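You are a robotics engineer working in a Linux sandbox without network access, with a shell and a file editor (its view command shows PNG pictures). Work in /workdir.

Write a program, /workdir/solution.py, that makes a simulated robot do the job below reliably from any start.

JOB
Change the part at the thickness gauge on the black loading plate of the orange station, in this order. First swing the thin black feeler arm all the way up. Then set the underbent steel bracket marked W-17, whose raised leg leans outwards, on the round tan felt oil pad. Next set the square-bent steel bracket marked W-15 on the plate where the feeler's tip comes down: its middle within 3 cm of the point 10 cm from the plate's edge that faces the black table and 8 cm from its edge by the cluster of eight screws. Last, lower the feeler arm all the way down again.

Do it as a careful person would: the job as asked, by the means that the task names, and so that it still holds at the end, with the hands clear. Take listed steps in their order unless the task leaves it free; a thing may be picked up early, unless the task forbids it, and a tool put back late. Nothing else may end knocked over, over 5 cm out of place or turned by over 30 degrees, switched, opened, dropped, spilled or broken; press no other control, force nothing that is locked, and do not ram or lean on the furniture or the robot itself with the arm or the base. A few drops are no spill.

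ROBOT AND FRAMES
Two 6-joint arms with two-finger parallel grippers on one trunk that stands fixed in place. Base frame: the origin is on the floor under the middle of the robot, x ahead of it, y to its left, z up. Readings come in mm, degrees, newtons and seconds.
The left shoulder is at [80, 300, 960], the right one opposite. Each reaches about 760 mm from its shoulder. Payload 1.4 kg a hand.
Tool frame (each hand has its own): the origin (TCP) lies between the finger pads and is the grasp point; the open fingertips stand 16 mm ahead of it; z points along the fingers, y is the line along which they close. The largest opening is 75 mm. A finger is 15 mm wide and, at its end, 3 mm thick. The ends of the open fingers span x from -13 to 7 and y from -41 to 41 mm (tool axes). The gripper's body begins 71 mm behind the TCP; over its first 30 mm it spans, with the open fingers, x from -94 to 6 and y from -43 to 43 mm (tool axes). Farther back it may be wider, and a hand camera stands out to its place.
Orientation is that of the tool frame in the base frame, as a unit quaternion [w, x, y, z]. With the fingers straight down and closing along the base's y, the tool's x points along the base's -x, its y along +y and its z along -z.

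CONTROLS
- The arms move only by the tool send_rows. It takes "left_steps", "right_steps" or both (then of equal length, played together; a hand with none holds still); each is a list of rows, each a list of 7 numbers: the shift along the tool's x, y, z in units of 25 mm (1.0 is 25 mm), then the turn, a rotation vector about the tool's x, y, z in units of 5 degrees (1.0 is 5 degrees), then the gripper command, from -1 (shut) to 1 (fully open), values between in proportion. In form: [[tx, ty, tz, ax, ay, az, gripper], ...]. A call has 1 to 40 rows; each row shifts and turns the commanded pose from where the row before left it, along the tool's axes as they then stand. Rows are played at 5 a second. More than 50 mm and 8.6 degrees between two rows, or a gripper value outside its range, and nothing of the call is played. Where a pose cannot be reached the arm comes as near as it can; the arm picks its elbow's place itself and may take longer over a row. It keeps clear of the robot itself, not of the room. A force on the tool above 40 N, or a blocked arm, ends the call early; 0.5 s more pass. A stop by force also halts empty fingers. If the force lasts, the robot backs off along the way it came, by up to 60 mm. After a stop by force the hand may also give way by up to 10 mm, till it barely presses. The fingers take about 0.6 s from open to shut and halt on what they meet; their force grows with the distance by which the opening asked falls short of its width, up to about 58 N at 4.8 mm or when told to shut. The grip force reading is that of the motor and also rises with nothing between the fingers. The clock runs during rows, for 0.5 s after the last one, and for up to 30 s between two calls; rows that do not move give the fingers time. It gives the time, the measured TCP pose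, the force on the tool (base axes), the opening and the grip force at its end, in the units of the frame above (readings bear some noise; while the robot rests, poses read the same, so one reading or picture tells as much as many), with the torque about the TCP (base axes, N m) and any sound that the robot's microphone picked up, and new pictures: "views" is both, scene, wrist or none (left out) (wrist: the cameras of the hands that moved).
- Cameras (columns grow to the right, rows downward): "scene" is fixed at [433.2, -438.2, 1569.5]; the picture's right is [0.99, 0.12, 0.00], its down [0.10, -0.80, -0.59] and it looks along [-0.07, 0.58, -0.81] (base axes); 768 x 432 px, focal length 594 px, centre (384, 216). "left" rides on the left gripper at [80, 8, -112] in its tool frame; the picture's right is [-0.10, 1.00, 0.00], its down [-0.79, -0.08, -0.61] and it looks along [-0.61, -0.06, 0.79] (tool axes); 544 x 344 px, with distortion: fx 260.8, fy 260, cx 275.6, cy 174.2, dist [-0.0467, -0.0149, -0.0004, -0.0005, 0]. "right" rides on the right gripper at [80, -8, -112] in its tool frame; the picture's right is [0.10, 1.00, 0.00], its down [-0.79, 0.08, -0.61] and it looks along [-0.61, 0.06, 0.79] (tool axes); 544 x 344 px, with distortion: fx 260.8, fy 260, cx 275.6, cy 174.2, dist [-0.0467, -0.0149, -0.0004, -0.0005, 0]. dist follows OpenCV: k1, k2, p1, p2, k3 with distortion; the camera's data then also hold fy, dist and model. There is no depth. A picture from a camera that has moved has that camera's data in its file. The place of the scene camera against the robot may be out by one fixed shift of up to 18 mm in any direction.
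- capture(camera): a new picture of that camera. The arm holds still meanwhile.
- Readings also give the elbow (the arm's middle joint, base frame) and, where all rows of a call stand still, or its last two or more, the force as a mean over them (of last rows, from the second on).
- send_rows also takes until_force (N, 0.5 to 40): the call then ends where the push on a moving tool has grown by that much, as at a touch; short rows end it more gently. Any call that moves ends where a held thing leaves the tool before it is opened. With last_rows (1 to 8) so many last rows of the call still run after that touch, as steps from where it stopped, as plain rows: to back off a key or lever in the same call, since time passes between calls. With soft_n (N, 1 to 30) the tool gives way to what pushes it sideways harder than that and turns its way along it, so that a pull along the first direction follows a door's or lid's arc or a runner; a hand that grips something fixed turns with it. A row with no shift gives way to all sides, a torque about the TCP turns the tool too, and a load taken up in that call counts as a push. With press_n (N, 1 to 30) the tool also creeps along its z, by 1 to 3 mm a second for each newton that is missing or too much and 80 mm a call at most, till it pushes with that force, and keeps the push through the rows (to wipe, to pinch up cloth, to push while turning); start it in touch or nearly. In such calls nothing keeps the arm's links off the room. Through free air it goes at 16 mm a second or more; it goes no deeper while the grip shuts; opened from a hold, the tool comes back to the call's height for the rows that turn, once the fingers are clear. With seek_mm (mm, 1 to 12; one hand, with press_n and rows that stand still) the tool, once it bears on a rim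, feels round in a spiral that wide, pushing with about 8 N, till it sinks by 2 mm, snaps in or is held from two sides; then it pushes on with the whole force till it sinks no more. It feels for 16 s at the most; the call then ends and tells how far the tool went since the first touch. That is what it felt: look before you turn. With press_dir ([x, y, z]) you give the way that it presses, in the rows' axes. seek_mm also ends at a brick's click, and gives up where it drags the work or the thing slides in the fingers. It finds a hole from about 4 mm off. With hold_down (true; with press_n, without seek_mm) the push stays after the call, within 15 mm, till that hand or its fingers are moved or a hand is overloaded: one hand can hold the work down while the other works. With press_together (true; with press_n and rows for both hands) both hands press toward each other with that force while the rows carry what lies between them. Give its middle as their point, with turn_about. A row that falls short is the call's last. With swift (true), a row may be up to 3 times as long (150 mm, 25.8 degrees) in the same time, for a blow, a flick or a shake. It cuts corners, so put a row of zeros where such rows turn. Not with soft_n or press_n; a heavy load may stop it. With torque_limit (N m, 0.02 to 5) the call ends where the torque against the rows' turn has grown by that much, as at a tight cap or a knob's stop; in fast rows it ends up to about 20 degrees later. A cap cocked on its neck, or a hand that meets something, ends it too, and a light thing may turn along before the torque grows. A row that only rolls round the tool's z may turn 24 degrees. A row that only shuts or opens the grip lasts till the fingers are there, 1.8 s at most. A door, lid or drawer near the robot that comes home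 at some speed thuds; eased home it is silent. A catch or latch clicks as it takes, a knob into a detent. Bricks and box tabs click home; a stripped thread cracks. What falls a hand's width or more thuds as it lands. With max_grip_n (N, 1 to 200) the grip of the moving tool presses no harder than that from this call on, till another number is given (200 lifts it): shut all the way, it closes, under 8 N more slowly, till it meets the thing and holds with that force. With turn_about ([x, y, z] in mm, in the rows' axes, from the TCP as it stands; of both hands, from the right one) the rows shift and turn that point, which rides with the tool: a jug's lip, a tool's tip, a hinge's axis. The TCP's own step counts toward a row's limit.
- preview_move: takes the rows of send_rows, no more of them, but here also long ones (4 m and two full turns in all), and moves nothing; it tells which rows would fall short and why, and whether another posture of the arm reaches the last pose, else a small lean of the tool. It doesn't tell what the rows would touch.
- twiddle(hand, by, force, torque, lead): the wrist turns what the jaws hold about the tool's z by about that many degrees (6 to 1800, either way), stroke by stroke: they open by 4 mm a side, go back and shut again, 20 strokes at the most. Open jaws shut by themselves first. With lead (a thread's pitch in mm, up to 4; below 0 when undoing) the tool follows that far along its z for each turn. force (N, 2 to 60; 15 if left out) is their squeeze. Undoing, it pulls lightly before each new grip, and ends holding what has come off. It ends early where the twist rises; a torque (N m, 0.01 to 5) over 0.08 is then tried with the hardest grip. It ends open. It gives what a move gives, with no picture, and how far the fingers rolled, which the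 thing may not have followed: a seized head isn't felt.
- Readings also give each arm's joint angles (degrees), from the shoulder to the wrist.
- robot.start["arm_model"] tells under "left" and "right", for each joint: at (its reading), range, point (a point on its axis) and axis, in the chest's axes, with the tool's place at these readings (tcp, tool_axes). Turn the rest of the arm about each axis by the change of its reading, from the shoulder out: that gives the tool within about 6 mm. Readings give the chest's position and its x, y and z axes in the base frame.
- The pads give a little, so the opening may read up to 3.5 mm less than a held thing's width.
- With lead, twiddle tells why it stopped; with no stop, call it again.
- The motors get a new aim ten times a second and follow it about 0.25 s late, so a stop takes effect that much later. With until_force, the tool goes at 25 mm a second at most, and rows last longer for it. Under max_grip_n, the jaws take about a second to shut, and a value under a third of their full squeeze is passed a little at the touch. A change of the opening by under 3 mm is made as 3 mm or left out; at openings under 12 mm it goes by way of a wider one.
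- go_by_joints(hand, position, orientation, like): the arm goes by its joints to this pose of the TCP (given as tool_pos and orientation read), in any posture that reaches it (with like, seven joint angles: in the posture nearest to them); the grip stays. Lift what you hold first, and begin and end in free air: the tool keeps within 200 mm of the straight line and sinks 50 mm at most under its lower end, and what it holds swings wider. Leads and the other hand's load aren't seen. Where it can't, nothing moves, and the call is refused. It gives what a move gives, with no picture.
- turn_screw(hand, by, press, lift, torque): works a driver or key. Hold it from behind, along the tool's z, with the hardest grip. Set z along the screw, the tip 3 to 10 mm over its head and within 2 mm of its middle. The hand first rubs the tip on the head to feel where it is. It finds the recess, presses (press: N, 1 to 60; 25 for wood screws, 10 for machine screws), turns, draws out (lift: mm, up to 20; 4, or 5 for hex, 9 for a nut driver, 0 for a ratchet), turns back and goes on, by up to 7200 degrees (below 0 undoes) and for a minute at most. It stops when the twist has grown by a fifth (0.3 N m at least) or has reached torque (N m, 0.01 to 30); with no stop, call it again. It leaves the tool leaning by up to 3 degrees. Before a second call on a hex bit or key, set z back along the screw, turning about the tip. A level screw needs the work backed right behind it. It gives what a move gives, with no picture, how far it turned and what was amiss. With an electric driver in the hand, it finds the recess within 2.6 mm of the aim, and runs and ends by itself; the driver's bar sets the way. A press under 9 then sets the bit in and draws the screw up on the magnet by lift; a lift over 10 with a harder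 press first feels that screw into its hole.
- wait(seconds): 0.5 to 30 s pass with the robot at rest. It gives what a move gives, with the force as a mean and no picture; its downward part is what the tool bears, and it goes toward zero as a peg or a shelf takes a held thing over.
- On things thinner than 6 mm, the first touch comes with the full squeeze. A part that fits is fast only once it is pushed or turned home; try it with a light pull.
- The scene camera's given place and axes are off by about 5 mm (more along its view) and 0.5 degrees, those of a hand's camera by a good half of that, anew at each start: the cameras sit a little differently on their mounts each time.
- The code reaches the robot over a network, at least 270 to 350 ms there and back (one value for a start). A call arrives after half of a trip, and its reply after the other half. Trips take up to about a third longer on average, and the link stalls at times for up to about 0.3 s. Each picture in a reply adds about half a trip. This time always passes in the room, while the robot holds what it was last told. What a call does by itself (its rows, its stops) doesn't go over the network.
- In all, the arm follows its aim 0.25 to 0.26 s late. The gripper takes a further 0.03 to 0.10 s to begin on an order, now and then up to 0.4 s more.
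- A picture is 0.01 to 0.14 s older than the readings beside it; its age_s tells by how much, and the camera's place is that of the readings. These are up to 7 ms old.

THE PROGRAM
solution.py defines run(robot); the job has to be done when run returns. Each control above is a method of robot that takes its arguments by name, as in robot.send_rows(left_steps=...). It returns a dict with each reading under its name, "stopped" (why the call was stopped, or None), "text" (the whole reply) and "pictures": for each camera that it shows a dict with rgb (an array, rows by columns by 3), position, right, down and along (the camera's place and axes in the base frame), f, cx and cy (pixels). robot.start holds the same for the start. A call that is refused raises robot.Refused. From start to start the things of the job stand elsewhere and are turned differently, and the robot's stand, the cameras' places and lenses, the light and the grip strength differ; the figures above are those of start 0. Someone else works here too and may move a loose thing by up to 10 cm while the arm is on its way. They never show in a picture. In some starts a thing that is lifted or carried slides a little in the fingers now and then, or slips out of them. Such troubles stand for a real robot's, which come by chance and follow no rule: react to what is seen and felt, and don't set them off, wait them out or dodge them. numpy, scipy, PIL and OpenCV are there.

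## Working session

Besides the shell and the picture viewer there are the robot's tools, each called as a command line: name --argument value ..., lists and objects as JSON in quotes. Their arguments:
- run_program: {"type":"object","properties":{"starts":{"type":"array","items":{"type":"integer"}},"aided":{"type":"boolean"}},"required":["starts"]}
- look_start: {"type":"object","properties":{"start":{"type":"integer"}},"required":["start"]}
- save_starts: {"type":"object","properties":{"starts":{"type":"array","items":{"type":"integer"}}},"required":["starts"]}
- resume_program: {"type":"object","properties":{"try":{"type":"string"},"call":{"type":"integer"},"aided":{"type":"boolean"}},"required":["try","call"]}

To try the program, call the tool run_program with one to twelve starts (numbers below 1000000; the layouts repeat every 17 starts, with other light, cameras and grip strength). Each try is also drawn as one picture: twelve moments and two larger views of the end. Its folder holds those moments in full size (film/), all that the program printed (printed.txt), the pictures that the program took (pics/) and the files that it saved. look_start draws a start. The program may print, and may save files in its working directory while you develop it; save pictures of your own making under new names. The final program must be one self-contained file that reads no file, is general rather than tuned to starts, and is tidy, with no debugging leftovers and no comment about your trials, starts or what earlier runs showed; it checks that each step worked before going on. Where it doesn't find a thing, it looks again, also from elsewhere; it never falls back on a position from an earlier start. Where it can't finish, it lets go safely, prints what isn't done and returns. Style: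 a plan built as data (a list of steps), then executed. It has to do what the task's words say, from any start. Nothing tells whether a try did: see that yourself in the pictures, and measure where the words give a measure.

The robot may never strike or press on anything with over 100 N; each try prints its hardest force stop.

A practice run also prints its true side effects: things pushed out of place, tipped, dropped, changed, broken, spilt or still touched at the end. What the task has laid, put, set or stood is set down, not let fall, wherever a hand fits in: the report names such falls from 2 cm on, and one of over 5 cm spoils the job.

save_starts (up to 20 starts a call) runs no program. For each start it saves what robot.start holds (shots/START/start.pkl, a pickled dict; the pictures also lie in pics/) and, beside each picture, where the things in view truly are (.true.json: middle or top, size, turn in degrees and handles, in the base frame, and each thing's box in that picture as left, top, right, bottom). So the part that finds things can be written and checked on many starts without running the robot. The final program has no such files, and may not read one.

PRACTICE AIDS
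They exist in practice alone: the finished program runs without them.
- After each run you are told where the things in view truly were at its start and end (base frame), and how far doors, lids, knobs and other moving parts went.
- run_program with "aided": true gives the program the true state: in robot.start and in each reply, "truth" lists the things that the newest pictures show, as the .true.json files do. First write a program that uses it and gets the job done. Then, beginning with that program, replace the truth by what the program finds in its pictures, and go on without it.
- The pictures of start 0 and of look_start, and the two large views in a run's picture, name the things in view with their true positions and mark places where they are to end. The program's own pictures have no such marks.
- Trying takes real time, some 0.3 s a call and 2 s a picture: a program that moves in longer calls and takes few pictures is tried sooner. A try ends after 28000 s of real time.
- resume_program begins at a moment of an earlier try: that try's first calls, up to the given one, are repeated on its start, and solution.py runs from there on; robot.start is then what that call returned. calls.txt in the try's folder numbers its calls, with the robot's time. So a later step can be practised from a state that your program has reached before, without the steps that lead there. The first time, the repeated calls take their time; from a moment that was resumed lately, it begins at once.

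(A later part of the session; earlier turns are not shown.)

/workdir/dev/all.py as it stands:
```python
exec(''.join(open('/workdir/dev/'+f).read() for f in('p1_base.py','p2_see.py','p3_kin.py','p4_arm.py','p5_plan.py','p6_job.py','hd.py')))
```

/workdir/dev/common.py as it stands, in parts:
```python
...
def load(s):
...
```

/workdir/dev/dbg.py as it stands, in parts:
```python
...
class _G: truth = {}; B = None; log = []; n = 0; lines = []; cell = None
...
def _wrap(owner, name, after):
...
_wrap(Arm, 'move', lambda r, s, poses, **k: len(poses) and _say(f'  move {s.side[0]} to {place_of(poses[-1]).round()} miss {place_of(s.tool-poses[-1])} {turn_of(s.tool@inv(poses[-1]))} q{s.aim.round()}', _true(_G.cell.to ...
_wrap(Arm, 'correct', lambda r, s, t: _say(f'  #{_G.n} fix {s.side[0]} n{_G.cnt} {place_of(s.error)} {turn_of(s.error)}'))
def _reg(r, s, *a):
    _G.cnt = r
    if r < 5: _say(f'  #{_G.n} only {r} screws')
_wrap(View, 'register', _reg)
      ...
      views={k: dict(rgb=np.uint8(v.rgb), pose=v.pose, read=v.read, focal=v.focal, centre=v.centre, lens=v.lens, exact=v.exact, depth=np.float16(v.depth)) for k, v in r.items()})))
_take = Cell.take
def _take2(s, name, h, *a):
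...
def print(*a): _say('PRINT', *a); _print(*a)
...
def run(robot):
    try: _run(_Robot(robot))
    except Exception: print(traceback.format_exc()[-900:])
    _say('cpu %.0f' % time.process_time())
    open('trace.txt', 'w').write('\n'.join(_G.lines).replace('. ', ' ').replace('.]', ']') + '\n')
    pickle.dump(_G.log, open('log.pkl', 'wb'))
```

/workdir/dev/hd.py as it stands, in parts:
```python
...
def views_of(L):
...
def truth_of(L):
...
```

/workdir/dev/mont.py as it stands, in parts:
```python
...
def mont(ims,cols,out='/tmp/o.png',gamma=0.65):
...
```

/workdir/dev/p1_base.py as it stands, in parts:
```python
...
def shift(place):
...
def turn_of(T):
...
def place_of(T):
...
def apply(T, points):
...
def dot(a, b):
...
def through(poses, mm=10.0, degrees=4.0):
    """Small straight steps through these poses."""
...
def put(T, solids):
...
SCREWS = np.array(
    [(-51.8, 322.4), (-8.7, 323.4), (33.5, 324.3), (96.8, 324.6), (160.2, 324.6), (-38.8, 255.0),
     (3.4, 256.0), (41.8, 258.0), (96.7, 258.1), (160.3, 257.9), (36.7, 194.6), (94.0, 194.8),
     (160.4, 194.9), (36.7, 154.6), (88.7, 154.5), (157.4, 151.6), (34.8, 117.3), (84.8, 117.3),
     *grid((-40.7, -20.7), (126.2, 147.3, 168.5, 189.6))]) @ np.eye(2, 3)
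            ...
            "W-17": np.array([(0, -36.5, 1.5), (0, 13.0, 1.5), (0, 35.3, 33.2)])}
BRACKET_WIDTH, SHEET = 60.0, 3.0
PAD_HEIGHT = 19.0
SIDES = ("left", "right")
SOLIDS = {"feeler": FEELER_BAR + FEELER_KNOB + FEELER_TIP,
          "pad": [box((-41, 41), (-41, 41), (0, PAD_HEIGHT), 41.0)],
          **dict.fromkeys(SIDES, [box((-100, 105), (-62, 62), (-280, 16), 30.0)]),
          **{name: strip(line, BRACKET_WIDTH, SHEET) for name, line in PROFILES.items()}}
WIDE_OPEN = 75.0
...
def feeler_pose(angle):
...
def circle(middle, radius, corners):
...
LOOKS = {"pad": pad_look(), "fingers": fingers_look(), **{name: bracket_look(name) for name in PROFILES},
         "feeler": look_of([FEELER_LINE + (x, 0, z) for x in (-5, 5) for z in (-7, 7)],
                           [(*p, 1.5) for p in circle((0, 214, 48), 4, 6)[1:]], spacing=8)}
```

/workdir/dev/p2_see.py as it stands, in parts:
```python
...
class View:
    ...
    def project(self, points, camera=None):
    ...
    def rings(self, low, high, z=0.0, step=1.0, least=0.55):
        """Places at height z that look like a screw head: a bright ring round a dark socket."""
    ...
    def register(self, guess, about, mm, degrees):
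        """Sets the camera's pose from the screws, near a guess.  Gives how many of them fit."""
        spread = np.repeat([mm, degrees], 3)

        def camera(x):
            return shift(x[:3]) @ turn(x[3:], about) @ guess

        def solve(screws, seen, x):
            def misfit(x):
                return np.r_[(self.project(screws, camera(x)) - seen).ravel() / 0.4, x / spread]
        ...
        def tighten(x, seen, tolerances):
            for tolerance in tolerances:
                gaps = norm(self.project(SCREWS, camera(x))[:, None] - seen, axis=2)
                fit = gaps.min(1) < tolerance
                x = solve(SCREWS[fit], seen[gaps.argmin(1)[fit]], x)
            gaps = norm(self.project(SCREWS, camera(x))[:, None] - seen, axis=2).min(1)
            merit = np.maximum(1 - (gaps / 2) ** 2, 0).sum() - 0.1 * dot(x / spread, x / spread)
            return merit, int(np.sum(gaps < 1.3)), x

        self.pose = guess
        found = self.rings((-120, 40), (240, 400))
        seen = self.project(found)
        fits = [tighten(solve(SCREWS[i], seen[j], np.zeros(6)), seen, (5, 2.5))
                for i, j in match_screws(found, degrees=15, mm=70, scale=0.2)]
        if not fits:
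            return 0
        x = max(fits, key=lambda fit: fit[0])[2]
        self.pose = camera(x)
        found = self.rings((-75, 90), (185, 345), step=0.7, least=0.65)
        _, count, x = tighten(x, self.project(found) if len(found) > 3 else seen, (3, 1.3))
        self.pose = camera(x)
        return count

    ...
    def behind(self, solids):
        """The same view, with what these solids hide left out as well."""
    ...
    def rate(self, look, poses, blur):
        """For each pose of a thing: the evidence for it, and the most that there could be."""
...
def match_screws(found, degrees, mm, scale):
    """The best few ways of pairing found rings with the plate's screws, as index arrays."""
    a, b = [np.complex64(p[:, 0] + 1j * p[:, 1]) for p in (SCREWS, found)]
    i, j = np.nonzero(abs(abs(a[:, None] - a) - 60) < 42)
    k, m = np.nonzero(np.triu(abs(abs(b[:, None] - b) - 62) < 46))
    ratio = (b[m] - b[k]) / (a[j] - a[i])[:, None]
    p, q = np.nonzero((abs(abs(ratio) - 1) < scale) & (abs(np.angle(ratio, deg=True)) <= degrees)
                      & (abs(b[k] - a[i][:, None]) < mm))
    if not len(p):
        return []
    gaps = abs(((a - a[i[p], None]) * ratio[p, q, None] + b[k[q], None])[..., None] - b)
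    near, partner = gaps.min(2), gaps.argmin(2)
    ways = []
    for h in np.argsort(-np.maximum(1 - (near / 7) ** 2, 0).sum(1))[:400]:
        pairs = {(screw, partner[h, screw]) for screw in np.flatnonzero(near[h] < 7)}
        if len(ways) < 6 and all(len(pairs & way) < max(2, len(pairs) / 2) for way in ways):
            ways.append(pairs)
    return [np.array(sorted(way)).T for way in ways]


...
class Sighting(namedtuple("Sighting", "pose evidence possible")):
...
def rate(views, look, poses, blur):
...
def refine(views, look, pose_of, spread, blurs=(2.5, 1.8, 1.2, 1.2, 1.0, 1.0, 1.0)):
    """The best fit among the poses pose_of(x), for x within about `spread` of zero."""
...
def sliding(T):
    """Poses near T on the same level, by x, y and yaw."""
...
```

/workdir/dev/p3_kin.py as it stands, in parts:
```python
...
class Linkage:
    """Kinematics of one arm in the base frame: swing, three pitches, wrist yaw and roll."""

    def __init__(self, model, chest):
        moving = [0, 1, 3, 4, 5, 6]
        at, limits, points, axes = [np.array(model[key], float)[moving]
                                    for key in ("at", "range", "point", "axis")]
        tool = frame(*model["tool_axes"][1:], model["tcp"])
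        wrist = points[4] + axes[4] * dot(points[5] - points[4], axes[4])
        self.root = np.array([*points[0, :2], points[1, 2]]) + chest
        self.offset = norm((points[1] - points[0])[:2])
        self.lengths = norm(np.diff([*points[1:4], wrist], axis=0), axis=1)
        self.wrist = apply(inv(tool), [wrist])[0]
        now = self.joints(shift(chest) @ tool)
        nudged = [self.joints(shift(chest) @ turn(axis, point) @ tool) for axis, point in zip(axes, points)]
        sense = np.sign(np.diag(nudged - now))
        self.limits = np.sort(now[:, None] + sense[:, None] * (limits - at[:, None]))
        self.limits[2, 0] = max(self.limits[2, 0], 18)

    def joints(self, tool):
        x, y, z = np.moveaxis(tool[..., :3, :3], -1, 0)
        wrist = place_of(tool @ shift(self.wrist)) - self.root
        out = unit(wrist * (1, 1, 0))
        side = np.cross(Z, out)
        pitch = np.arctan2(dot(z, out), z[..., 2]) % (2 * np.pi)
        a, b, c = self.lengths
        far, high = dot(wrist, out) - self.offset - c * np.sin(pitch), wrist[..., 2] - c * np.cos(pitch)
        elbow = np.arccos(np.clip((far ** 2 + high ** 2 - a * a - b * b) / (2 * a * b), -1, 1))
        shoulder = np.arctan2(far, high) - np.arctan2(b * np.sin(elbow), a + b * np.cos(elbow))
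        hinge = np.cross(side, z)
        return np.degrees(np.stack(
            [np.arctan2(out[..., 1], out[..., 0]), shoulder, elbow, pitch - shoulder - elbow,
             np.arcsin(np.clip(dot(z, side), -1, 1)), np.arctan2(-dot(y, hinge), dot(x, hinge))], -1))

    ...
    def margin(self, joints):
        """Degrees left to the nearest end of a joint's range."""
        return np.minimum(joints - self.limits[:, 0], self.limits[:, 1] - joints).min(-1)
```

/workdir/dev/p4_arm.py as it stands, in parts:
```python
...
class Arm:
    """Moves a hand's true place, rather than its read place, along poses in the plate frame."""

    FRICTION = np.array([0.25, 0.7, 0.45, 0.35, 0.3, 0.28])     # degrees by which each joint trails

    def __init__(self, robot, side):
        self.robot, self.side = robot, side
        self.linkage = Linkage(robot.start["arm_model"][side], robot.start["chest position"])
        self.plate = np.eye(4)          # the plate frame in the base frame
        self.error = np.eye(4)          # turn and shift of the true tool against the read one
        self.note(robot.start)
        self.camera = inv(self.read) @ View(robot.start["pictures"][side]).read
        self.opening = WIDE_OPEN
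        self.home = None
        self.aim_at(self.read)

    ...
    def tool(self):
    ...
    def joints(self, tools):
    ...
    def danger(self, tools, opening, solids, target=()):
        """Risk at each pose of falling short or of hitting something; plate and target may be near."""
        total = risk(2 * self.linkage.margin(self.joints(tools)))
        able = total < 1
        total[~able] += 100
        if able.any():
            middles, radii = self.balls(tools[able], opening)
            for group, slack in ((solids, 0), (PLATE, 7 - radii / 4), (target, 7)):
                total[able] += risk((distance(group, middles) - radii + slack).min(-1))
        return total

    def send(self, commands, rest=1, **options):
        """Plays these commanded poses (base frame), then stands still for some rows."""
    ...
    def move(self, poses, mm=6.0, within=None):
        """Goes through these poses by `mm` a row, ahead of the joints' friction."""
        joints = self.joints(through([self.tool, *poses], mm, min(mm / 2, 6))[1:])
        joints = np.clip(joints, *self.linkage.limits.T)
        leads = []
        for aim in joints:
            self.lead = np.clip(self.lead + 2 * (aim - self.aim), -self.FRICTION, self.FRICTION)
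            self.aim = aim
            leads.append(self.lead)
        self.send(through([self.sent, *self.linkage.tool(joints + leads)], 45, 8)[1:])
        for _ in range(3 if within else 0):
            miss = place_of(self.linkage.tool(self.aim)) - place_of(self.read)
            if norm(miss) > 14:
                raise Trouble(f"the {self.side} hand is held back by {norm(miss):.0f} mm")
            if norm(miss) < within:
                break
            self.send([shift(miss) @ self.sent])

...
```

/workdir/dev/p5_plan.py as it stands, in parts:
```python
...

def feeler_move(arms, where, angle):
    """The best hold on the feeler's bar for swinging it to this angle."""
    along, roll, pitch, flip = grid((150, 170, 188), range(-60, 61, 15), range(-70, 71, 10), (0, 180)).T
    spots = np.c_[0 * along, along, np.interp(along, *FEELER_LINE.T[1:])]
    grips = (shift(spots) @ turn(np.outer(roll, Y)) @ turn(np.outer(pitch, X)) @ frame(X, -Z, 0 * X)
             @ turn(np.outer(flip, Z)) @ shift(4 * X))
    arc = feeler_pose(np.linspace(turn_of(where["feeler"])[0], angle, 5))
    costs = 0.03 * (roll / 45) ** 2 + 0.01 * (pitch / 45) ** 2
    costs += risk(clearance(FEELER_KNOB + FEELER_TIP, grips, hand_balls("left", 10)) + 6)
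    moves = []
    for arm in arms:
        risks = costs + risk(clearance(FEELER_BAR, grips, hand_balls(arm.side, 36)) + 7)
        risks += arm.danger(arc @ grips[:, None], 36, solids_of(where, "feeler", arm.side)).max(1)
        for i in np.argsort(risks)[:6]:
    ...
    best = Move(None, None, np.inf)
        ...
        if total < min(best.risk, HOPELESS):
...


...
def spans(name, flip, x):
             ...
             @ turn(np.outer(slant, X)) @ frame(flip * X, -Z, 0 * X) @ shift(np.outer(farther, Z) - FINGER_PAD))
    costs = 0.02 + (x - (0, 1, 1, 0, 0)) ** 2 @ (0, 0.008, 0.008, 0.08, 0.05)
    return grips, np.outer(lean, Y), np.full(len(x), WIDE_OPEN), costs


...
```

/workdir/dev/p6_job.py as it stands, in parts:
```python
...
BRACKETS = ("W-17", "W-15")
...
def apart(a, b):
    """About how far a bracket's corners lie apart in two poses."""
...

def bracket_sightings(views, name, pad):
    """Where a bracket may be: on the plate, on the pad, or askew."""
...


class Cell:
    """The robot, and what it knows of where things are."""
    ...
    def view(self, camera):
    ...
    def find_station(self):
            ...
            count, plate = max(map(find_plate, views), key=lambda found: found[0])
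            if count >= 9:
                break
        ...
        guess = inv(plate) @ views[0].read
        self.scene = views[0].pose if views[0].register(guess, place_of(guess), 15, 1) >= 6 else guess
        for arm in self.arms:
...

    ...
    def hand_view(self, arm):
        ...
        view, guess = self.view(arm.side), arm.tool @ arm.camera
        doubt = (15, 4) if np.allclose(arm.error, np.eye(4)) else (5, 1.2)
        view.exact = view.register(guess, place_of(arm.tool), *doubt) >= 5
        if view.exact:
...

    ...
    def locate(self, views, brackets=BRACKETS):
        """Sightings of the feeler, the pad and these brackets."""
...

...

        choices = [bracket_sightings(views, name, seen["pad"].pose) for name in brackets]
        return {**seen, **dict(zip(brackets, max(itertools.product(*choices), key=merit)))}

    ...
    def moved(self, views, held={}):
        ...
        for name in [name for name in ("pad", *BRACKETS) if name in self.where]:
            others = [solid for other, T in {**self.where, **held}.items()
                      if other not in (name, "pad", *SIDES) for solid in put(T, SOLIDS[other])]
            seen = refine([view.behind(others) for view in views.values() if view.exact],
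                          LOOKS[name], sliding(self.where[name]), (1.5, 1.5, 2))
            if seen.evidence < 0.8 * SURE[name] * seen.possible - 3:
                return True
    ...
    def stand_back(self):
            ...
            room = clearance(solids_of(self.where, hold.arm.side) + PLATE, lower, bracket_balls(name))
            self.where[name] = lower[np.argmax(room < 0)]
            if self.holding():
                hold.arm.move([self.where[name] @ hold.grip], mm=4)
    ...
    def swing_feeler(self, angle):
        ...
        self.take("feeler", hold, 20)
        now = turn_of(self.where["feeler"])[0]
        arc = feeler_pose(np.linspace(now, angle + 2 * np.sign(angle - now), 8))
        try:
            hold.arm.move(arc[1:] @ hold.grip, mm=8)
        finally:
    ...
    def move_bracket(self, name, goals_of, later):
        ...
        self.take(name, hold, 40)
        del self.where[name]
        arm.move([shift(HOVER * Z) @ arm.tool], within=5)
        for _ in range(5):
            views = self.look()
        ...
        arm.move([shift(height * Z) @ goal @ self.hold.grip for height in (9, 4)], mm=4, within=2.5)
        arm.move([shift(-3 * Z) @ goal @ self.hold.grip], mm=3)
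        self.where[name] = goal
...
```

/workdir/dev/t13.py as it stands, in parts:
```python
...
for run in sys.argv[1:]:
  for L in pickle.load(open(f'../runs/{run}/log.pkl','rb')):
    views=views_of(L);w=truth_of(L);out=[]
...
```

View /tmp/o.png

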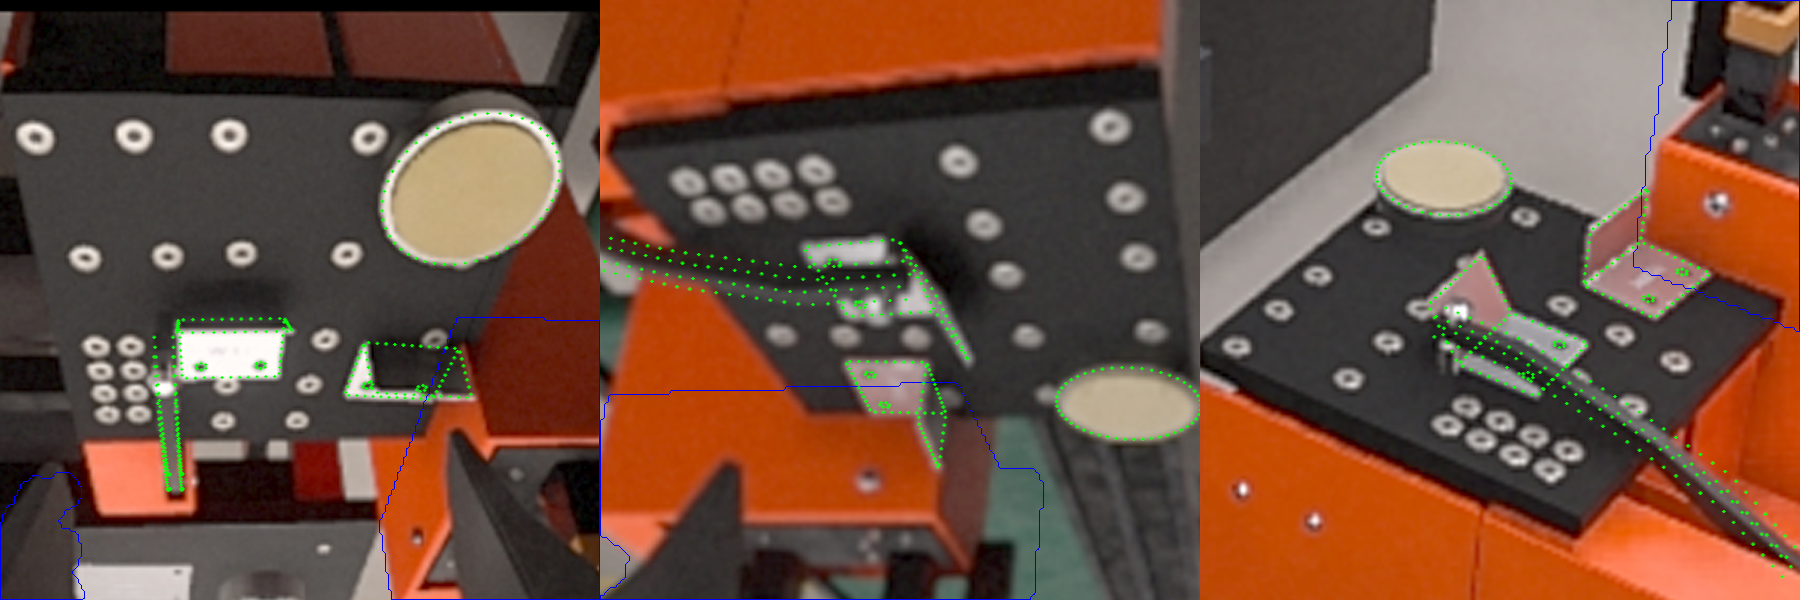

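```bash
cd /workdir/runs && sed -n '/TAKE W-15/,$p' 004_start14/trace.txt | grep -v " fix " | cut -c1-250 | head -75
```

```text
TAKE W-15 right risk 0.50 open 75 tilt 48 skew [-0 -6 -0] at [-1 19 26] cpu 22
    #66 send r n24 t135.2 F[-5.4, -2.5, -0.9] w75.0 g0.1 
  move r to [ 94 159  87] miss [ 0.6 -2.8 -0.2] [ 0   0.4 -0.2] q[ 27  47  57  31   9 -13] 
  #67 only 4 screws
    #68 send r n8 t138.4 F[-4.8, -2.1, 0.4] w75.0 g0.2 
  move r to [123 145  45] miss [-0.5 -2.7  1.2] [-0.1  0.1 -0.3] q[ 27  56  50  26   8 -14] 
  #70 only 4 screws
  moved False
    #72 send r n9 t143.2 F[7.0, 2.7, 2.0] w75.0 g0.0 
    #73 send r n2 t144.5 F[-9.4, -7.2, 3.0] w75.0 g0.0 
    #74 send r n2 t145.8 F[-10.8, -7.0, 3.7] w75.0 g0.0 
    #75 send r n2 t147.1 F[-10.5, -7.7, 4.4] w75.0 g0.1 
  move r to [161 142  26] miss [-1.8 -0.6  2.4] [0.5 1.6 0 ] q[ 28  71  26  35   8 -14] [true [143 136] z0 y-77 t0]
    #76 send r n3 t149.0 F[-9.7, -7.9, 5.2] w59.3 g36.4 
    #77 send r n5 t150.8 F[-3.9, -3.5, 0.4] w59.3 g36.4 
  move r to [160 145  46] miss [ -5.7   2.3 -18.7] [ 0.7  2.1 -0 ] q[ 28  73  18  46   9 -14] [true [137 136] z0 y-77 t2]
  #79 only 3 screws
  in hand W-15 [133 142   6] y-76 t1 [true [137 136] z0 y-77 t2] slid [-0.9  0.2 -4.8] [-1.5 -1.7  4.3] q0.84
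  moved False
    #81 send r n20 t156.5 F[-0.5, -0.7, -0.1] w9.5 g0.2 stopped in row 11 (right hand): the held thing left the tool; the commanded pose is now the measured one
PRINT Trouble: the right hand was stopped: stopped in row 11 (right hand): the held thing left the tool; the commanded pose is now the measured one
    #82 send r n3 t158.8 F[0.5, 0.6, 0.0] w74.6 g0.0 
    #83 send r n9 t161.5 F[0.5, 0.3, -2.7] w74.6 g0.1 
  move r to [ 81 184  93] miss [ 0.6 -0.4 -4.6] [0  0.6 0.1] q[ 27  45  56  37  18 -24] 
    #84 send r n23 t167.1 F[2.2, 1.8, 2.6] w74.6 g0.0 
  move r to [-215  228  264] miss [-0.7 -0.3  0.8] [-0.2 -0.3 -0 ] q[ 21 -12  85  78  13 -19] 
 #87 LOCATE feeler 39.1 q0.43/280 [true 39.7] | pad [155 267   0] y2 t0 q0.30/166 [true [154 266] z0 y0 t0] | W-17 [156 258  19] y-179 t0 q0.32/208 [true [155 258] z19 y-180 t0] | W-15 [144 161   0] y9 t0 q0.39/168 [true [144 163] z0 y12 t0] |
PRINT Step: set W-15 under the feeler
TAKE W-15 right risk 0.14 open 32 tilt 51 skew [ -6   0 -11] at [-26  24  29] cpu 29
    #88 send r n21 t178.8 F[-5.0, -2.8, -1.2] w31.6 g0.1 
  move r to [ 70 199 121] miss [ 0.2 -0.9 -0.4] [ 0.2  0.1 -0.2] q[ 31  34  71  25   5 -10] 
  #89 only 4 screws
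    #90 send r n7 t181.8 F[-0.4, 1.4, 2.4] w31.6 g0.0 
  move r to [ 99 185  85] miss [-0.8 -0.2  1 ] [0.2 0.1 0 ] q[ 31  43  67  18   5 -11] 
  #92 only 4 screws
  moved False
    #94 send r n12 t187.1 F[-4.7, -1.8, 2.2] w31.6 g0.1 
  move r to [115 181  29] miss [-1.4 -0.5  0.2] [ 0.1  0.3 -0 ] q[ 31  51  65  12   5 -11] [true [144 163] z0 y12 t0]
    #95 send r n3 t189.2 F[-4.5, -2.6, 0.8] w1.4 g50.5 
    #96 send r n5 t191.1 F[0.9, 1.6, -2.7] w1.4 g50.2 
    #97 send r n2 t192.4 F[-2.9, -1.8, -3.1] w1.4 g50.0 
  move r to [116 180  51] miss [-0.7 -0  -0.1] [0.5 1.3 0 ] q[ 30  49  64  15   6 -11] [true [136 152] z18 y-3 t7]
  in hand W-15 [137 149  22] y-3 t6 [true [137 151] z18 y-3 t7] slid [ 0.2 -1.8 -6.4] [-0.2 -0   0.5] q0.56
  moved False
    #101 send r n16 t198.7 F[3.1, 3.2, -1.8] w1.4 g49.5 
    #102 send r n2 t199.9 F[-0.1, -1.0, -3.1] w1.4 g49.4 
    #103 send r n2 t201.2 F[-0.7, -0.9, -2.8] w1.4 g50.1 
    #104 send r n2 t202.5 F[3.3, 3.3, -1.3] w1.4 g49.8 
  move r to [ 26 239  47] miss [1.9 0.5 3.4] [0.2 1.3 0.3] q[ 44  35  84  22 -34  38] [true [ 22 207] z26 y-50 t2]
  in hand W-15 [ 21 207  28] y-48 t3 [true [ 22 207] z26 y-50 t2] slid [ 1.4  1.2 -0.4] [-0.4  0  -2.4] q0.55
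  moved False
    #108 send r n8 t207.3 F[0.9, 0.0, 1.8] w1.4 g49.6 
    #109 send r n2 t208.6 F[-1.2, -1.8, 0.9] w1.4 g49.4 
    #110 send r n2 t209.9 F[-2.9, -2.3, 0.5] w1.4 g49.7 
  move r to [ 26 237  30] miss [-0.2 -0.2 -1.3] [0.3 1.3 0 ] q[ 43  38  85  18 -35  40] [true [ 20 208] z2 y-52 t1]
    #111 send r n3 t211.4 F[1.3, 2.0, 2.3] w1.4 g49.8 
  move r to [ 26 237  23] miss [ 1.3 -1.8  2.5] [-0.4 -0.2 -0.4] q[ 43  39  86  17 -35  40] [true [ 22 206] z0 y-52 t1]
    #112 send r n3 t213.1 F[0.7, 1.3, 2.0] w22.4 g0.1 
    #113 send r n9 t215.8 F[0.2, -0.1, -2.3] w22.4 g0.1 
  move r to [ 23 239  83] miss [ 0.3 -1.1 -1.6] [ 0.1  0  -0.1] q[ 44  32  82  28 -35  41] 
    #114 send r n19 t220.5 F[0.0, 2.0, -1.8] w22.4 g0.1 
  move r to [-215  228  264] miss [-0.6 -0.5  2 ] [ 0  -0.4 -0.4] q[ 21 -14  85  78  14 -19] 
 #117 LOCATE feeler 39.2 q0.42/292 [true 39.7] | pad [155 268   0] y1 t0 q0.32/166 [true [154 266] z0 y0 t0] | W-17 [156 257  19] y-179 t0 q0.34/208 [true [155 258] z19 y-180 t0] | W-15 [ 22 206   0] y-53 t0 q0.43/206 [true [ 22 206] z0 y-52 t0] |
PRINT Step: lower the feeler arm all the way
TAKE feeler right risk 0.09 open 36 tilt 32 skew [-0 -0  0] at [  1 174  29] cpu 34
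    #118 send r n19 t229.7 F[-4.2, -0.1, 0.2] w36.4 g0.0 
  move r to [-75  93 193] miss [-1.5  0.8 -0.1] [ 0.1  0.1 -0.1] q[ 2 40 41 85 28 46] 
    #120 send r n10 t233.3 F[-7.8, -0.2, -1.3] w36.4 g0.1 
  move r to [-27  79 174] miss [-1.2 -0.8 -0.2] [-0.2  0.2  0.1] q[ 3 51 30 86 31 68] 
  moved False
    #124 send r n12 t238.7 F[-2.0, -0.8, 1.6] w36.4 g0.1 
  move r to [  1  94 125] miss [-0   0.2  0.5] [ 0.4 -0   0.1] q[ 6 53 38 75 31 72] [true 39.7]
    #125 send r n3 t241.2 F[-2.4, -1.0, -0.3] w17.9 g19.5 
    #126 send r n22 t246.5 F[2.3, 0.2, 5.9] w17.3 g22.0 
  move r to [  1 176  23] miss [ 1.4 -3.2  4.1] [ 1.1 -0.9 -2.1] q[ 27  34  93  18 -11  74] [true 0.5]
```

```bash
cd /workdir/dev && cat > show2.py <<'EOF'
exec(open('all.py').read())
ims=[]
for arg in sys.argv[1:]:
    run,cam,*ns=arg.split(':')
    for L in pickle.load(open(f'../runs/{run}/log.pkl','rb')):
        if str(L['n']) not in ns: continue
        w=truth_of(L) if L['B'] is not None else L['where']
        v=views_of(L)[cam];im=np.uint8(v.rgb).copy()
        for n,T in w.items():
            if n in LOOKS:
                for p in v.project(apply(T,LOOKS[n].edges)): cv2.circle(im,tuple(np.int32(p*8)),5,(0,255,0),-1,cv2.LINE_AA,3)
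        for p in v.project(SCREWS): cv2.circle(im,tuple(np.int32(p*8)),10,(255,0,0),-1,cv2.LINE_AA,3)
        for p in v.project(v.rings((-120, 40), (240, 400))): cv2.circle(im,tuple(np.int32(p*8)),40,(0,100,255),1,cv2.LINE_AA,3)
        cv2.putText(im,f"{run} {cam} {L['n']} {v.exact}",(3,12),0,0.45,(0,255,0));ims.append(im)
mont(ims,3)
EOF
python3 show2.py 004_start14:right:71:80:93:100:107:123
```

```text
(no output)
```

View /tmp/o.png

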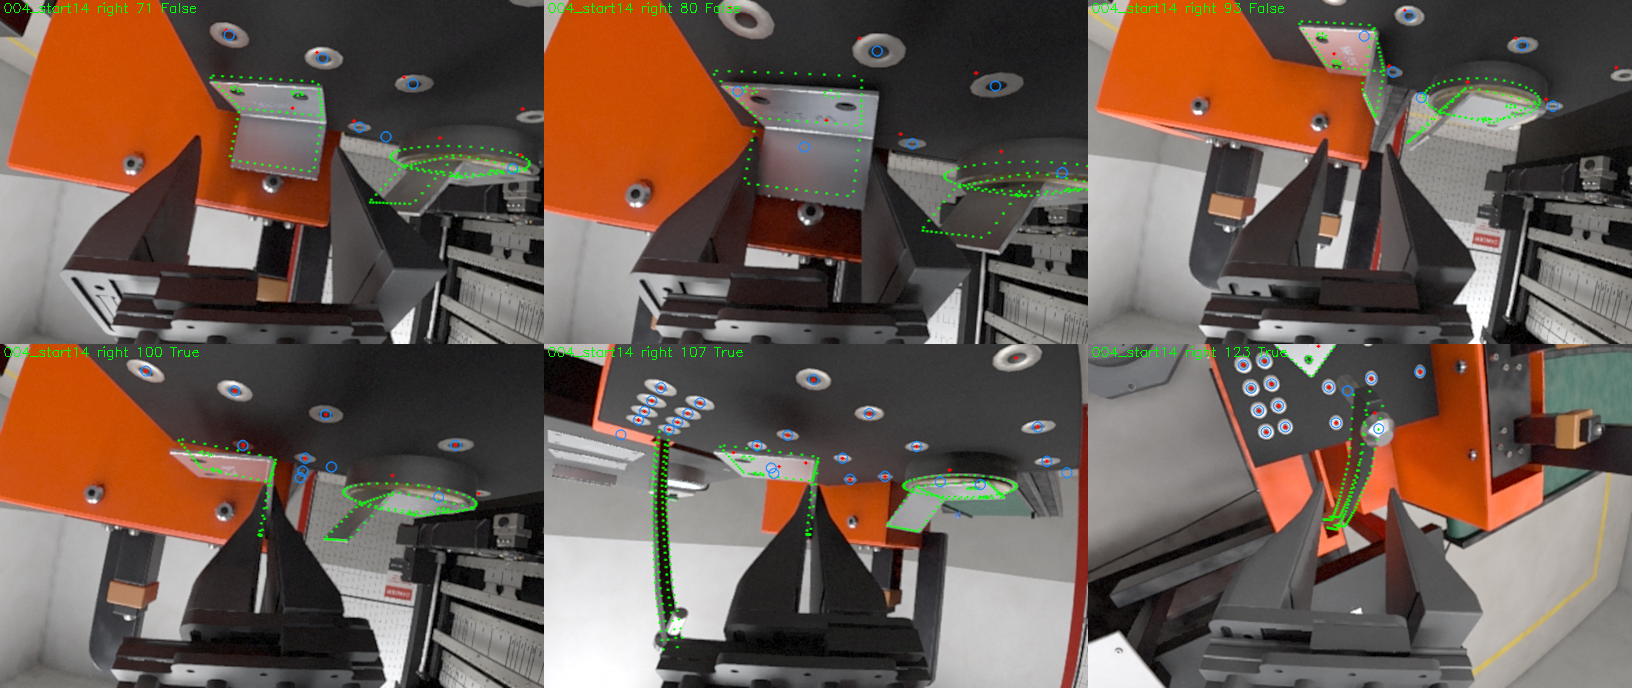

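```bash
cd /workdir/dev && ls ../runs/004_start14/film; python3 show.py 004_start14 80 87 >/dev/null; python3 - <<'EOF'
exec(open('all.py').read())
d=common.load(0)[0];m=d['arm_model']['left'];print(m['at'],m['range']);print(ARMS['left'].linkage.limits, ARMS['left'].linkage.lengths)
EOF
```

```text
00_0s.png
01_23s.png
02_40s.png
03_65s.png
04_85s.png
05_102s.png
06_124s.png
07_149s.png
08_179s.png
09_204s.png
10_234s.png
11_258s.png
[-0.25, 26.68, 0.0, 93.23, 60.08, 89.6, -0.23] [[-148.0, 173.0], [-88.0, 118.0], [0.0, 0.0], [2.0, 175.0], [-88.0, 88.0], [2.0, 178.0], [-118.0, 118.0]]
[[-173.   148. ]
 [ -88.   118. ]
 [  18.   161.3]
 [ -74.2  101.8]
 [ -88.    88. ]
 [-118.   118. ]] [264.  252.3  74. ]
```

View /tmp/o.png

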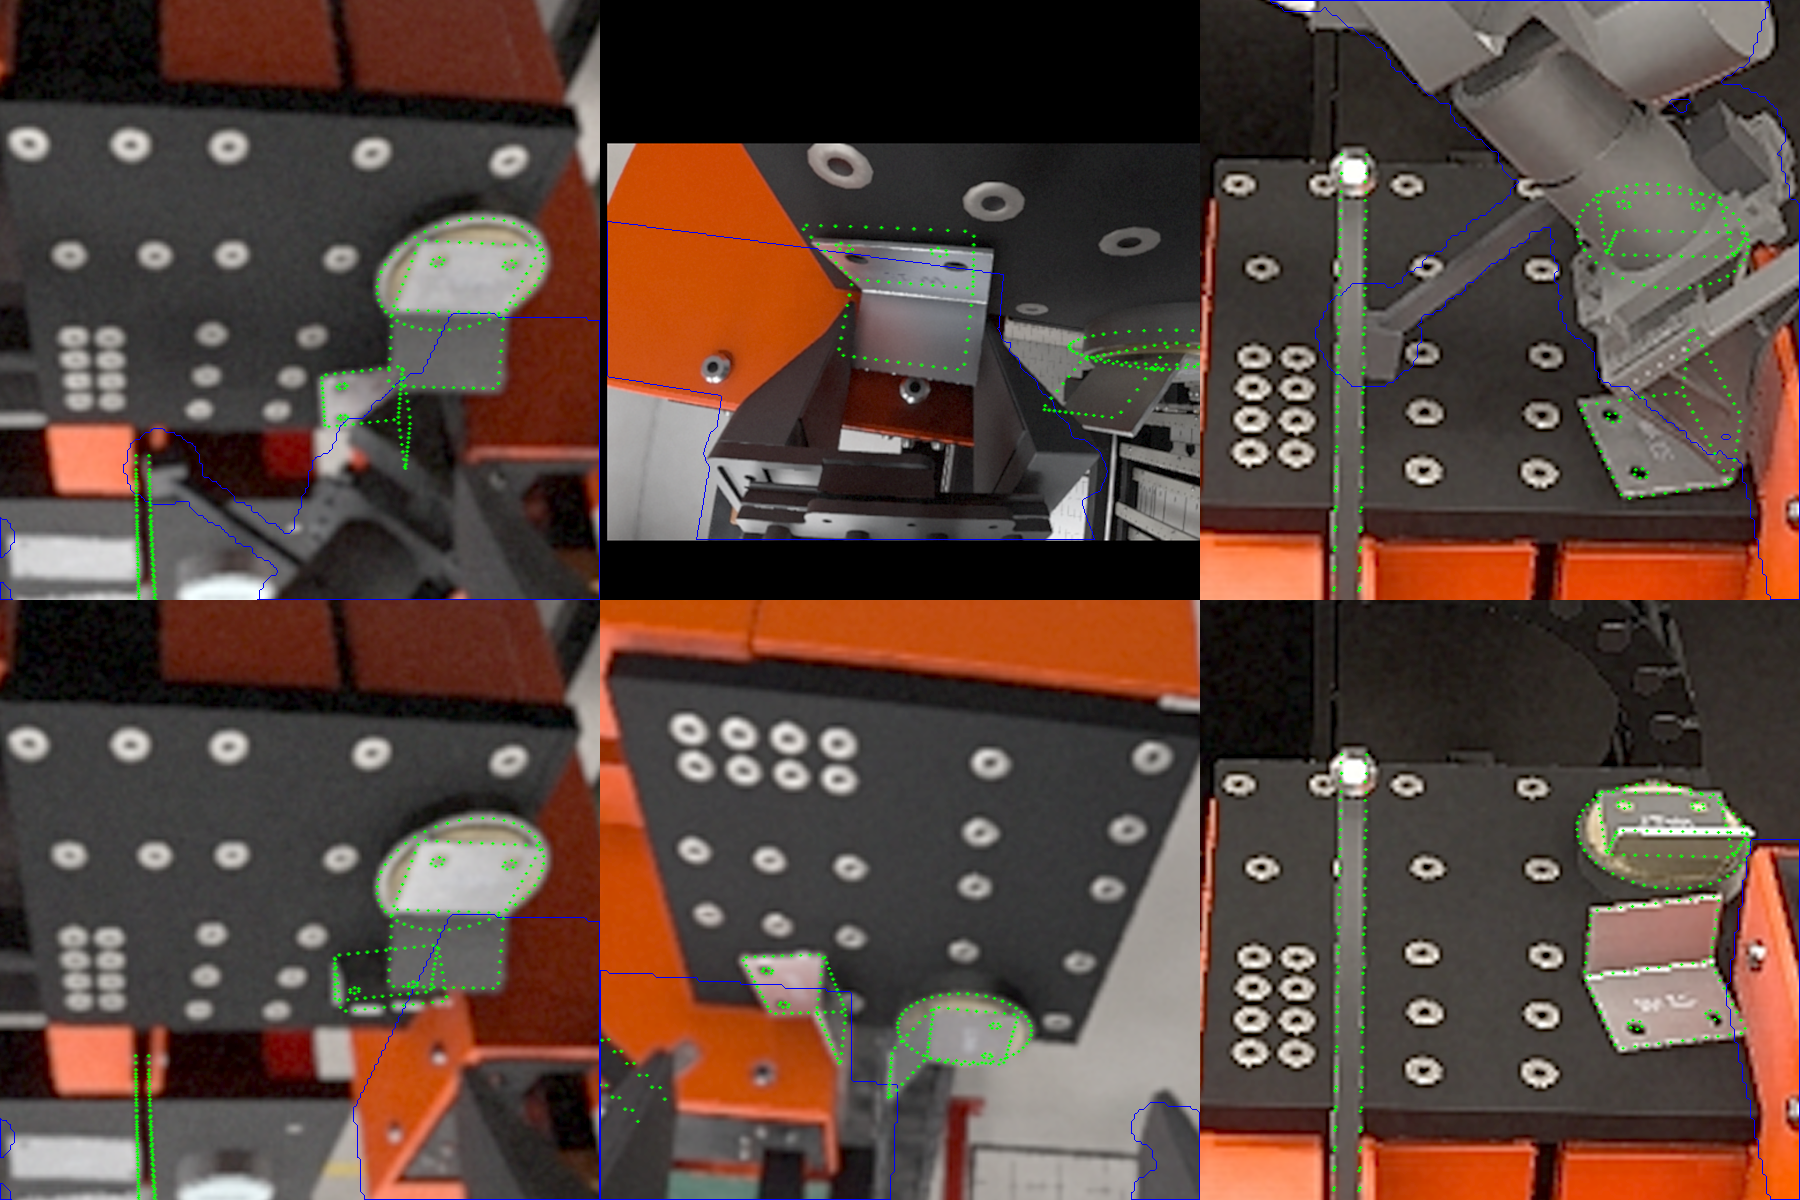

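```bash
cd /workdir/dev && cat > ed.py <<'EOF'
def sub(f,*pairs):
    s=open('/workdir/dev/'+f).read()
    for a,b in zip(pairs[::2],pairs[1::2]):
        assert s.count(a)==1,(f,s.count(a),a)
        s=s.replace(a,b)
    open('/workdir/dev/'+f,'w').write(s)
EOF
python3 - <<'EOF'
from ed import sub
sub('p3_kin.py',
'''        self.limits[2, 0] = max(self.limits[2, 0], 18)
''','''        self.limits[2, 0] = self.STRETCHED
''',
'''wrist yaw and roll."""

''','''wrist yaw and roll."""

    STRETCHED = 10.0        # the elbow's least bend

''',
'''        elbow = np.arccos(np.clip((far ** 2 + high ** 2 - a * a - b * b) / (2 * a * b), -1, 1))
''','''        elbow = np.arccos(np.clip((far ** 2 + high ** 2 - a * a - b * b) / (2 * a * b), -1, 1))
        elbow = np.maximum(elbow, np.radians(self.STRETCHED))
''',
'''        """Degrees left to the nearest end of a joint's range."""
        return np.minimum(joints - self.limits[:, 0], self.limits[:, 1] - joints).min(-1)''',
'''        """Degrees left to the nearest end of a joint's range; those of a stretching elbow count less."""
        below = (joints - self.limits[:, 0]) * (1, 1, 0.4, 1, 1, 1)
        return np.minimum(below, self.limits[:, 1] - joints).min(-1)''')
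sub('p4_arm.py',
'''each joint trails
''','''each joint trails
    STIFFNESS = np.array([80, 80, 80, 40, 10, 10]) * 1e3        # N mm per radian
''',
'''        self.opening = WIDE_OPEN
''','''        self.opening, self.load = WIDE_OPEN, 0.0
''',
"able = total < 1\n","able = total < 0.99\n",
'''ahead of the joints' friction."""''','''ahead of the joints' friction and sag."""''',
'''        self.send(through([self.sent, *self.linkage.tool(joints + leads)], 45, 8)[1:])
''','''        heights = self.linkage.tool(joints[:, None] + np.eye(7, 6))[..., 2, 3]
        levers = (heights[:, :6] - heights[:, 6:]) / np.radians(1)
        sags = np.degrees(self.load * levers / self.STIFFNESS)
        self.send(through([self.sent, *self.linkage.tool(joints + leads + sags)], 45, 8)[1:])
''',
"norm(miss) > 14","norm(miss) > 30")
sub('p2_see.py',
'''near a guess.  Gives how many of them fit."""''','''near a guess.  Gives about how many fit."""''',
'''            merit = np.maximum(1 - (gaps / 2) ** 2, 0).sum() - 0.1 * dot(x / spread, x / spread)
            return merit, int(np.sum(gaps < 1.3)), x
''','''            return np.maximum(1 - (gaps / 2) ** 2, 0).sum() - 0.1 * dot(x / spread, x / spread), x
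''',
"key=lambda fit: fit[0])[2]","key=lambda fit: fit[0])[1]",
"        _, count, x = tighten","        count, x = tighten",
'''    ways = []
    for h in np.argsort(-np.maximum(1 - (near / 7) ** 2, 0).sum(1))[:400]:''','''    ways = []
    for h in np.argsort(abs(b[k[q]] - a[i[p]]) / mm - np.maximum(1 - (near / 7) ** 2, 0).sum(1))[:400]:''')
sub('p5_plan.py',
"costs = 0.02 + (x - (0, 1, 1, 0, 0))","costs = 0.3 + (x - (0, 1, 1, 0, 0))",
'''def feeler_move(arms''','''def feeler_arc(where, angle, count):
    """Poses of the feeler arm from where it is to a little beyond this angle."""
    now = turn_of(where["feeler"])[0]
    return feeler_pose(np.linspace(now, angle + np.sign(angle - now), count))


def feeler_move(arms''',
'''    arc = feeler_pose(np.linspace(turn_of(where["feeler"])[0], angle, 5))''','''    arc = feeler_arc(where, angle, 5)''')
sub('p1_base.py',"BRACKET_WIDTH, SHEET = 60.0, 3.0\n","BRACKET_WIDTH, SHEET = 60.0, 3.0\nBRACKET_NEWTONS = 1.2\n")
sub('p6_job.py',
'''        now = turn_of(self.where["feeler"])[0]
        arc = feeler_pose(np.linspace(now, angle + 2 * np.sign(angle - now), 8))
        try:
            hold.arm.move(arc[1:] @ hold.grip, mm=8)''','''        try:
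            hold.arm.move(feeler_arc(self.where, angle, 8)[1:] @ hold.grip, mm=8, within=4)''',
'''        del self.where[name]
''','''        del self.where[name]
        arm.load = BRACKET_NEWTONS
''',
'''        arm.move([shift(-3 * Z) @ goal @ self.hold.grip], mm=3)''','''        arm.load = 0.0
        arm.move([shift(-2 * Z) @ goal @ self.hold.grip], mm=3)''',
'''            self.where[name] = lower[np.argmax(room < 0)]
''','''            self.where[name], hold.arm.load = lower[np.argmax(room < 0)], 0.0
''',
"count >= 9","count > 8",
"15, 1) >= 6","15, 1) > 5",
'''        doubt = (15, 4) if np.allclose(arm.error, np.eye(4)) else (5, 1.2)
        view.exact = view.register(guess, place_of(arm.tool), *doubt) >= 5''',
'''        mm, degrees, screws = (15, 4, 5) if np.allclose(arm.error, np.eye(4)) else (5, 1.2, 2.3)
        view.exact = view.register(guess, place_of(arm.tool), mm, degrees) > screws''',
'''def bracket_sightings(''','''def sighting(views, name, where):
    """A loose thing near where it is thought to lie, leaving out what the other things hide."""
    others = [solid for other in ("feeler", *BRACKETS) if other != name and other in where
              for solid in put(where[other], SOLIDS[other])]
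    return refine([view.behind(others) for view in views if view.exact],
                  LOOKS[name], sliding(where[name]), (1.5, 1.5, 2))


def bracket_sightings(''',
'''        choices = [bracket_sightings(views, name, seen["pad"].pose) for name in brackets]
        return {**seen, **dict(zip(brackets, max(itertools.product(*choices), key=merit)))}''',
'''        past_feeler = [view.behind(put(seen["feeler"].pose, SOLIDS["feeler"])) for view in views]
        choices = [bracket_sightings(past_feeler, name, seen["pad"].pose) for name in brackets]
        seen.update(zip(brackets, max(itertools.product(*choices), key=merit)))
        where = {name: seen[name].pose for name in seen}
        return {**seen, **{name: sighting(views, name, where) for name in ("pad", *brackets)}}''',
'''            others = [solid for other, T in {**self.where, **held}.items()
                      if other not in (name, "pad", *SIDES) for solid in put(T, SOLIDS[other])]
            seen = refine([view.behind(others) for view in views.values() if view.exact],
                          LOOKS[name], sliding(self.where[name]), (1.5, 1.5, 2))
''','''            seen = sighting(views.values(), name, {**self.where, **held})
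''')
sub('dbg.py',"n{_G.cnt} ","n{_G.cnt:.1f} ","only {r} screws","only {r:.1f} screws",
"_take = Cell.take","""_G.sends = []
_wrap(Arm, 'note', lambda r, s, q: setattr(s, 'reply', {k: v for k, v in q.items() if k.startswith(s.side)}))
_wrap(Arm, 'send', lambda r, s, *a, **k: _G.sends.append(dict(n=_G.n, side=s.side, sent=s.sent, read=s.read, aim=s.aim, lead=s.lead, load=s.load, touched=_G.cell.touched, **s.reply)))
_take = Cell.take""",
"    pickle.dump(_G.log,","    pickle.dump(_G.sends, open('sends.pkl', 'wb'))\n    pickle.dump(_G.log,")
EOF
bash build.sh dbg.py
cat > t14.py <<'EOF'
# survey quality: true vs best false, on looks with both hands at home
exec(open('all.py').read())
for run in sys.argv[1:]:
  last=None
  for L in pickle.load(open(f'../runs/{run}/log.pkl','rb')):
    if any(apart(L['tools'][h][0],L['where'][h])>45 for h in SIDES): continue
    w=truth_of(L);key=str([np.round(T[:3,3]/5) for T in w.values()])
    if key==last: continue
    last=key
    views=list(views_of(L).values());seen=Cell.locate(None,views);out=[]
    an=np.arange(-2,43.);ev=rate(views,LOOKS['feeler'],feeler_pose(an),1.2);t=turn_of(w['feeler'])[0]
    out.append(f"F {turn_of(seen['feeler'].pose)[0]-t:+.1f} q{seen['feeler'].quality:.2f} f{(ev[0]/(ev[1]+8))[abs(an-t)>6].max():.2f}")
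    out.append(f"pad {norm(place_of(seen['pad'].pose-w['pad'])):.1f} q{seen['pad'].quality:.2f}")
    pf=[v.behind(put(w['feeler'],SOLIDS['feeler'])) for v in views]
    for n in BRACKETS:
        fs=[sighting(views,n,{'feeler':w['feeler'],n:s.pose}) for s in bracket_sightings(pf,n,w['pad']) if apart(s.pose,w[n])>10 and norm(place_of(s.pose-w[BRACKETS[n=='W-17']]))>30]
        f=max(fs,key=lambda s:s.evidence,default=Sighting(w[n],0,1))
        out.append(f"{n} {apart(seen[n].pose,w[n]):.1f} e{seen[n].evidence:.0f} q{seen[n].quality:.2f} f{f.evidence:.0f}/{f.quality:.2f}@{apart(f.pose,w[n]):.0f}")
    print(run,L['n'],*out,sep=' | ',flush=True)
EOF
(python3 t14.py 004_start10 004_start1 003_start8 > /tmp/a.txt &  python3 t14.py 004_start14 004_start7 > /tmp/b.txt; wait; cat /tmp/a.txt /tmp/b.txt)
```

```text
1283 ../solution.py
004_start10 | 11 | F -0.3 q0.25 f0.12 | pad 1.4 q0.74 | W-17 3.9 e61 q0.35 f28/0.21@53 | W-15 4.6 e72 q0.42 f-4/-0.02@121
004_start1 | 11 | F -0.2 q0.23 f-0.03 | pad 1.7 q0.64 | W-17 0.8 e125 q0.55 f73/0.32@84 | W-15 0.6 e84 q0.42 f42/0.25@51
004_start1 | 21 | F -0.2 q0.24 f0.02 | pad 1.8 q0.69 | W-17 1.2 e114 q0.51 f68/0.30@84 | W-15 0.7 e80 q0.40 f42/0.25@51
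004_start1 | 37 | F -0.5 q0.33 f0.05 | pad 1.7 q0.70 | W-17 1.4 e117 q0.52 f69/0.31@84 | W-15 0.6 e82 q0.41 f42/0.25@51
004_start1 | 65 | F -0.5 q0.31 f0.05 | pad 2.7 q0.60 | W-17 1.5 e124 q0.55 f69/0.32@84 | W-15 0.9 e81 q0.40 f42/0.25@51
004_start1 | 81 | F -0.5 q0.33 f0.06 | pad 2.8 q0.60 | W-17 1.6 e128 q0.57 f71/0.33@85 | W-15 0.8 e79 q0.39 f42/0.25@51
004_start1 | 97 | F -0.5 q0.33 f0.05 | pad 2.9 q0.61 | W-17 1.6 e125 q0.56 f68/0.31@85 | W-15 1.3 e72 q0.35 f32/0.18@62
004_start1 | 116 | F -0.5 q0.32 f0.06 | pad 3.0 q0.60 | W-17 1.4 e128 q0.57 f70/0.32@85 | W-15 0.8 e75 q0.37 f33/0.19@51
004_start1 | 132 | F -0.5 q0.30 f0.05 | pad 2.9 q0.61 | W-17 1.5 e123 q0.55 f68/0.31@85 | W-15 1.0 e70 q0.35 f29/0.17@50
004_start1 | 164 | F -0.5 q0.33 f0.07 | pad 2.8 q0.61 | W-17 1.2 e125 q0.55 f69/0.32@84 | W-15 1.2 e82 q0.43 f27/0.13@63
004_start1 | 180 | F -0.2 q0.21 f-0.03 | pad 2.7 q0.53 | W-17 23.1 e20 q0.16 f69/0.32@85 | W-15 195.6 e25 q0.19 f0/0.00@0
003_start8 | 11 | F -0.6 q0.25 f0.11 | pad 0.3 q0.82 | W-17 0.8 e98 q0.45 f43/0.21@85 | W-15 0.8 e110 q0.49 f49/0.28@62
003_start8 | 27 | F -0.1 q0.30 f0.05 | pad 0.3 q0.81 | W-17 0.8 e99 q0.45 f37/0.16@85 | W-15 0.8 e101 q0.50 f37/0.24@62
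003_start8 | 53 | F -0.1 q0.33 f-0.01 | pad 0.8 q0.58 | W-17 1.0 e80 q0.37 f24/0.11@84 | W-15 0.8 e99 q0.49 f37/0.24@62
003_start8 | 83 | F -0.0 q0.36 f0.02 | pad 1.3 q0.58 | W-17 1.3 e77 q0.35 f23/0.11@36 | W-15 1.6 e107 q0.50 f45/0.23@63
004_start14 | 11 | F -0.4 q0.33 f0.18 | pad 0.5 q0.70 | W-17 1.0 e101 q0.47 f54/0.25@85 | W-15 1.1 e97 q0.45 f43/0.23@63
004_start14 | 26 | F -0.5 q0.44 f0.29 | pad 0.8 q0.70 | W-17 0.4 e98 q0.48 f50/0.24@85 | W-15 1.3 e97 q0.45 f42/0.23@63
004_start14 | 36 | F -0.5 q0.43 f0.27 | pad 0.6 q0.71 | W-17 2.0 e102 q0.48 f48/0.23@84 | W-15 1.0 e98 q0.45 f43/0.23@63
004_start14 | 65 | F -0.4 q0.42 f0.26 | pad 2.1 q0.50 | W-17 2.1 e69 q0.32 f31/0.14@83 | W-15 1.0 e98 q0.47 f42/0.22@63
004_start14 | 87 | F -0.6 q0.43 f0.28 | pad 1.9 q0.50 | W-17 2.1 e70 q0.32 f26/0.12@83 | W-15 3.6 e72 q0.43 f19/0.10@212
004_start14 | 117 | F -0.5 q0.42 f0.28 | pad 1.8 q0.51 | W-17 2.1 e73 q0.34 f26/0.12@83 | W-15 1.7 e94 q0.46 f33/0.17@62
004_start14 | 132 | F -0.4 q0.26 f0.10 | pad 2.1 q0.51 | W-17 2.0 e74 q0.34 f26/0.12@83 | W-15 1.4 e86 q0.50 f36/0.22@62
004_start7 | 11 | F -0.5 q0.16 f-0.05 | pad 0.7 q0.74 | W-17 1.4 e110 q0.52 f72/0.33@85 | W-15 1.0 e69 q0.35 f-6/-0.03@191
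004_start7 | 26 | F -0.1 q0.36 f0.15 | pad 0.9 q0.74 | W-17 1.3 e112 q0.52 f72/0.33@85 | W-15 0.8 e79 q0.40 f-9/-0.06@186
004_start7 | 53 | F -0.2 q0.37 f0.14 | pad 1.5 q0.60 | W-17 0.7 e96 q0.43 f42/0.20@83 | W-15 0.8 e78 q0.40 f32/0.15@62
004_start7 | 86 | F -0.1 q0.39 f0.13 | pad 1.4 q0.59 | W-17 0.8 e94 q0.42 f41/0.19@83 | W-15 1.6 e94 q0.48 f37/0.20@62
004_start7 | 101 | F -0.2 q0.17 f-0.03 | pad 1.2 q0.57 | W-17 0.8 e94 q0.42 f38/0.18@83 | W-15 0.9 e87 q0.50 f37/0.23@62
```

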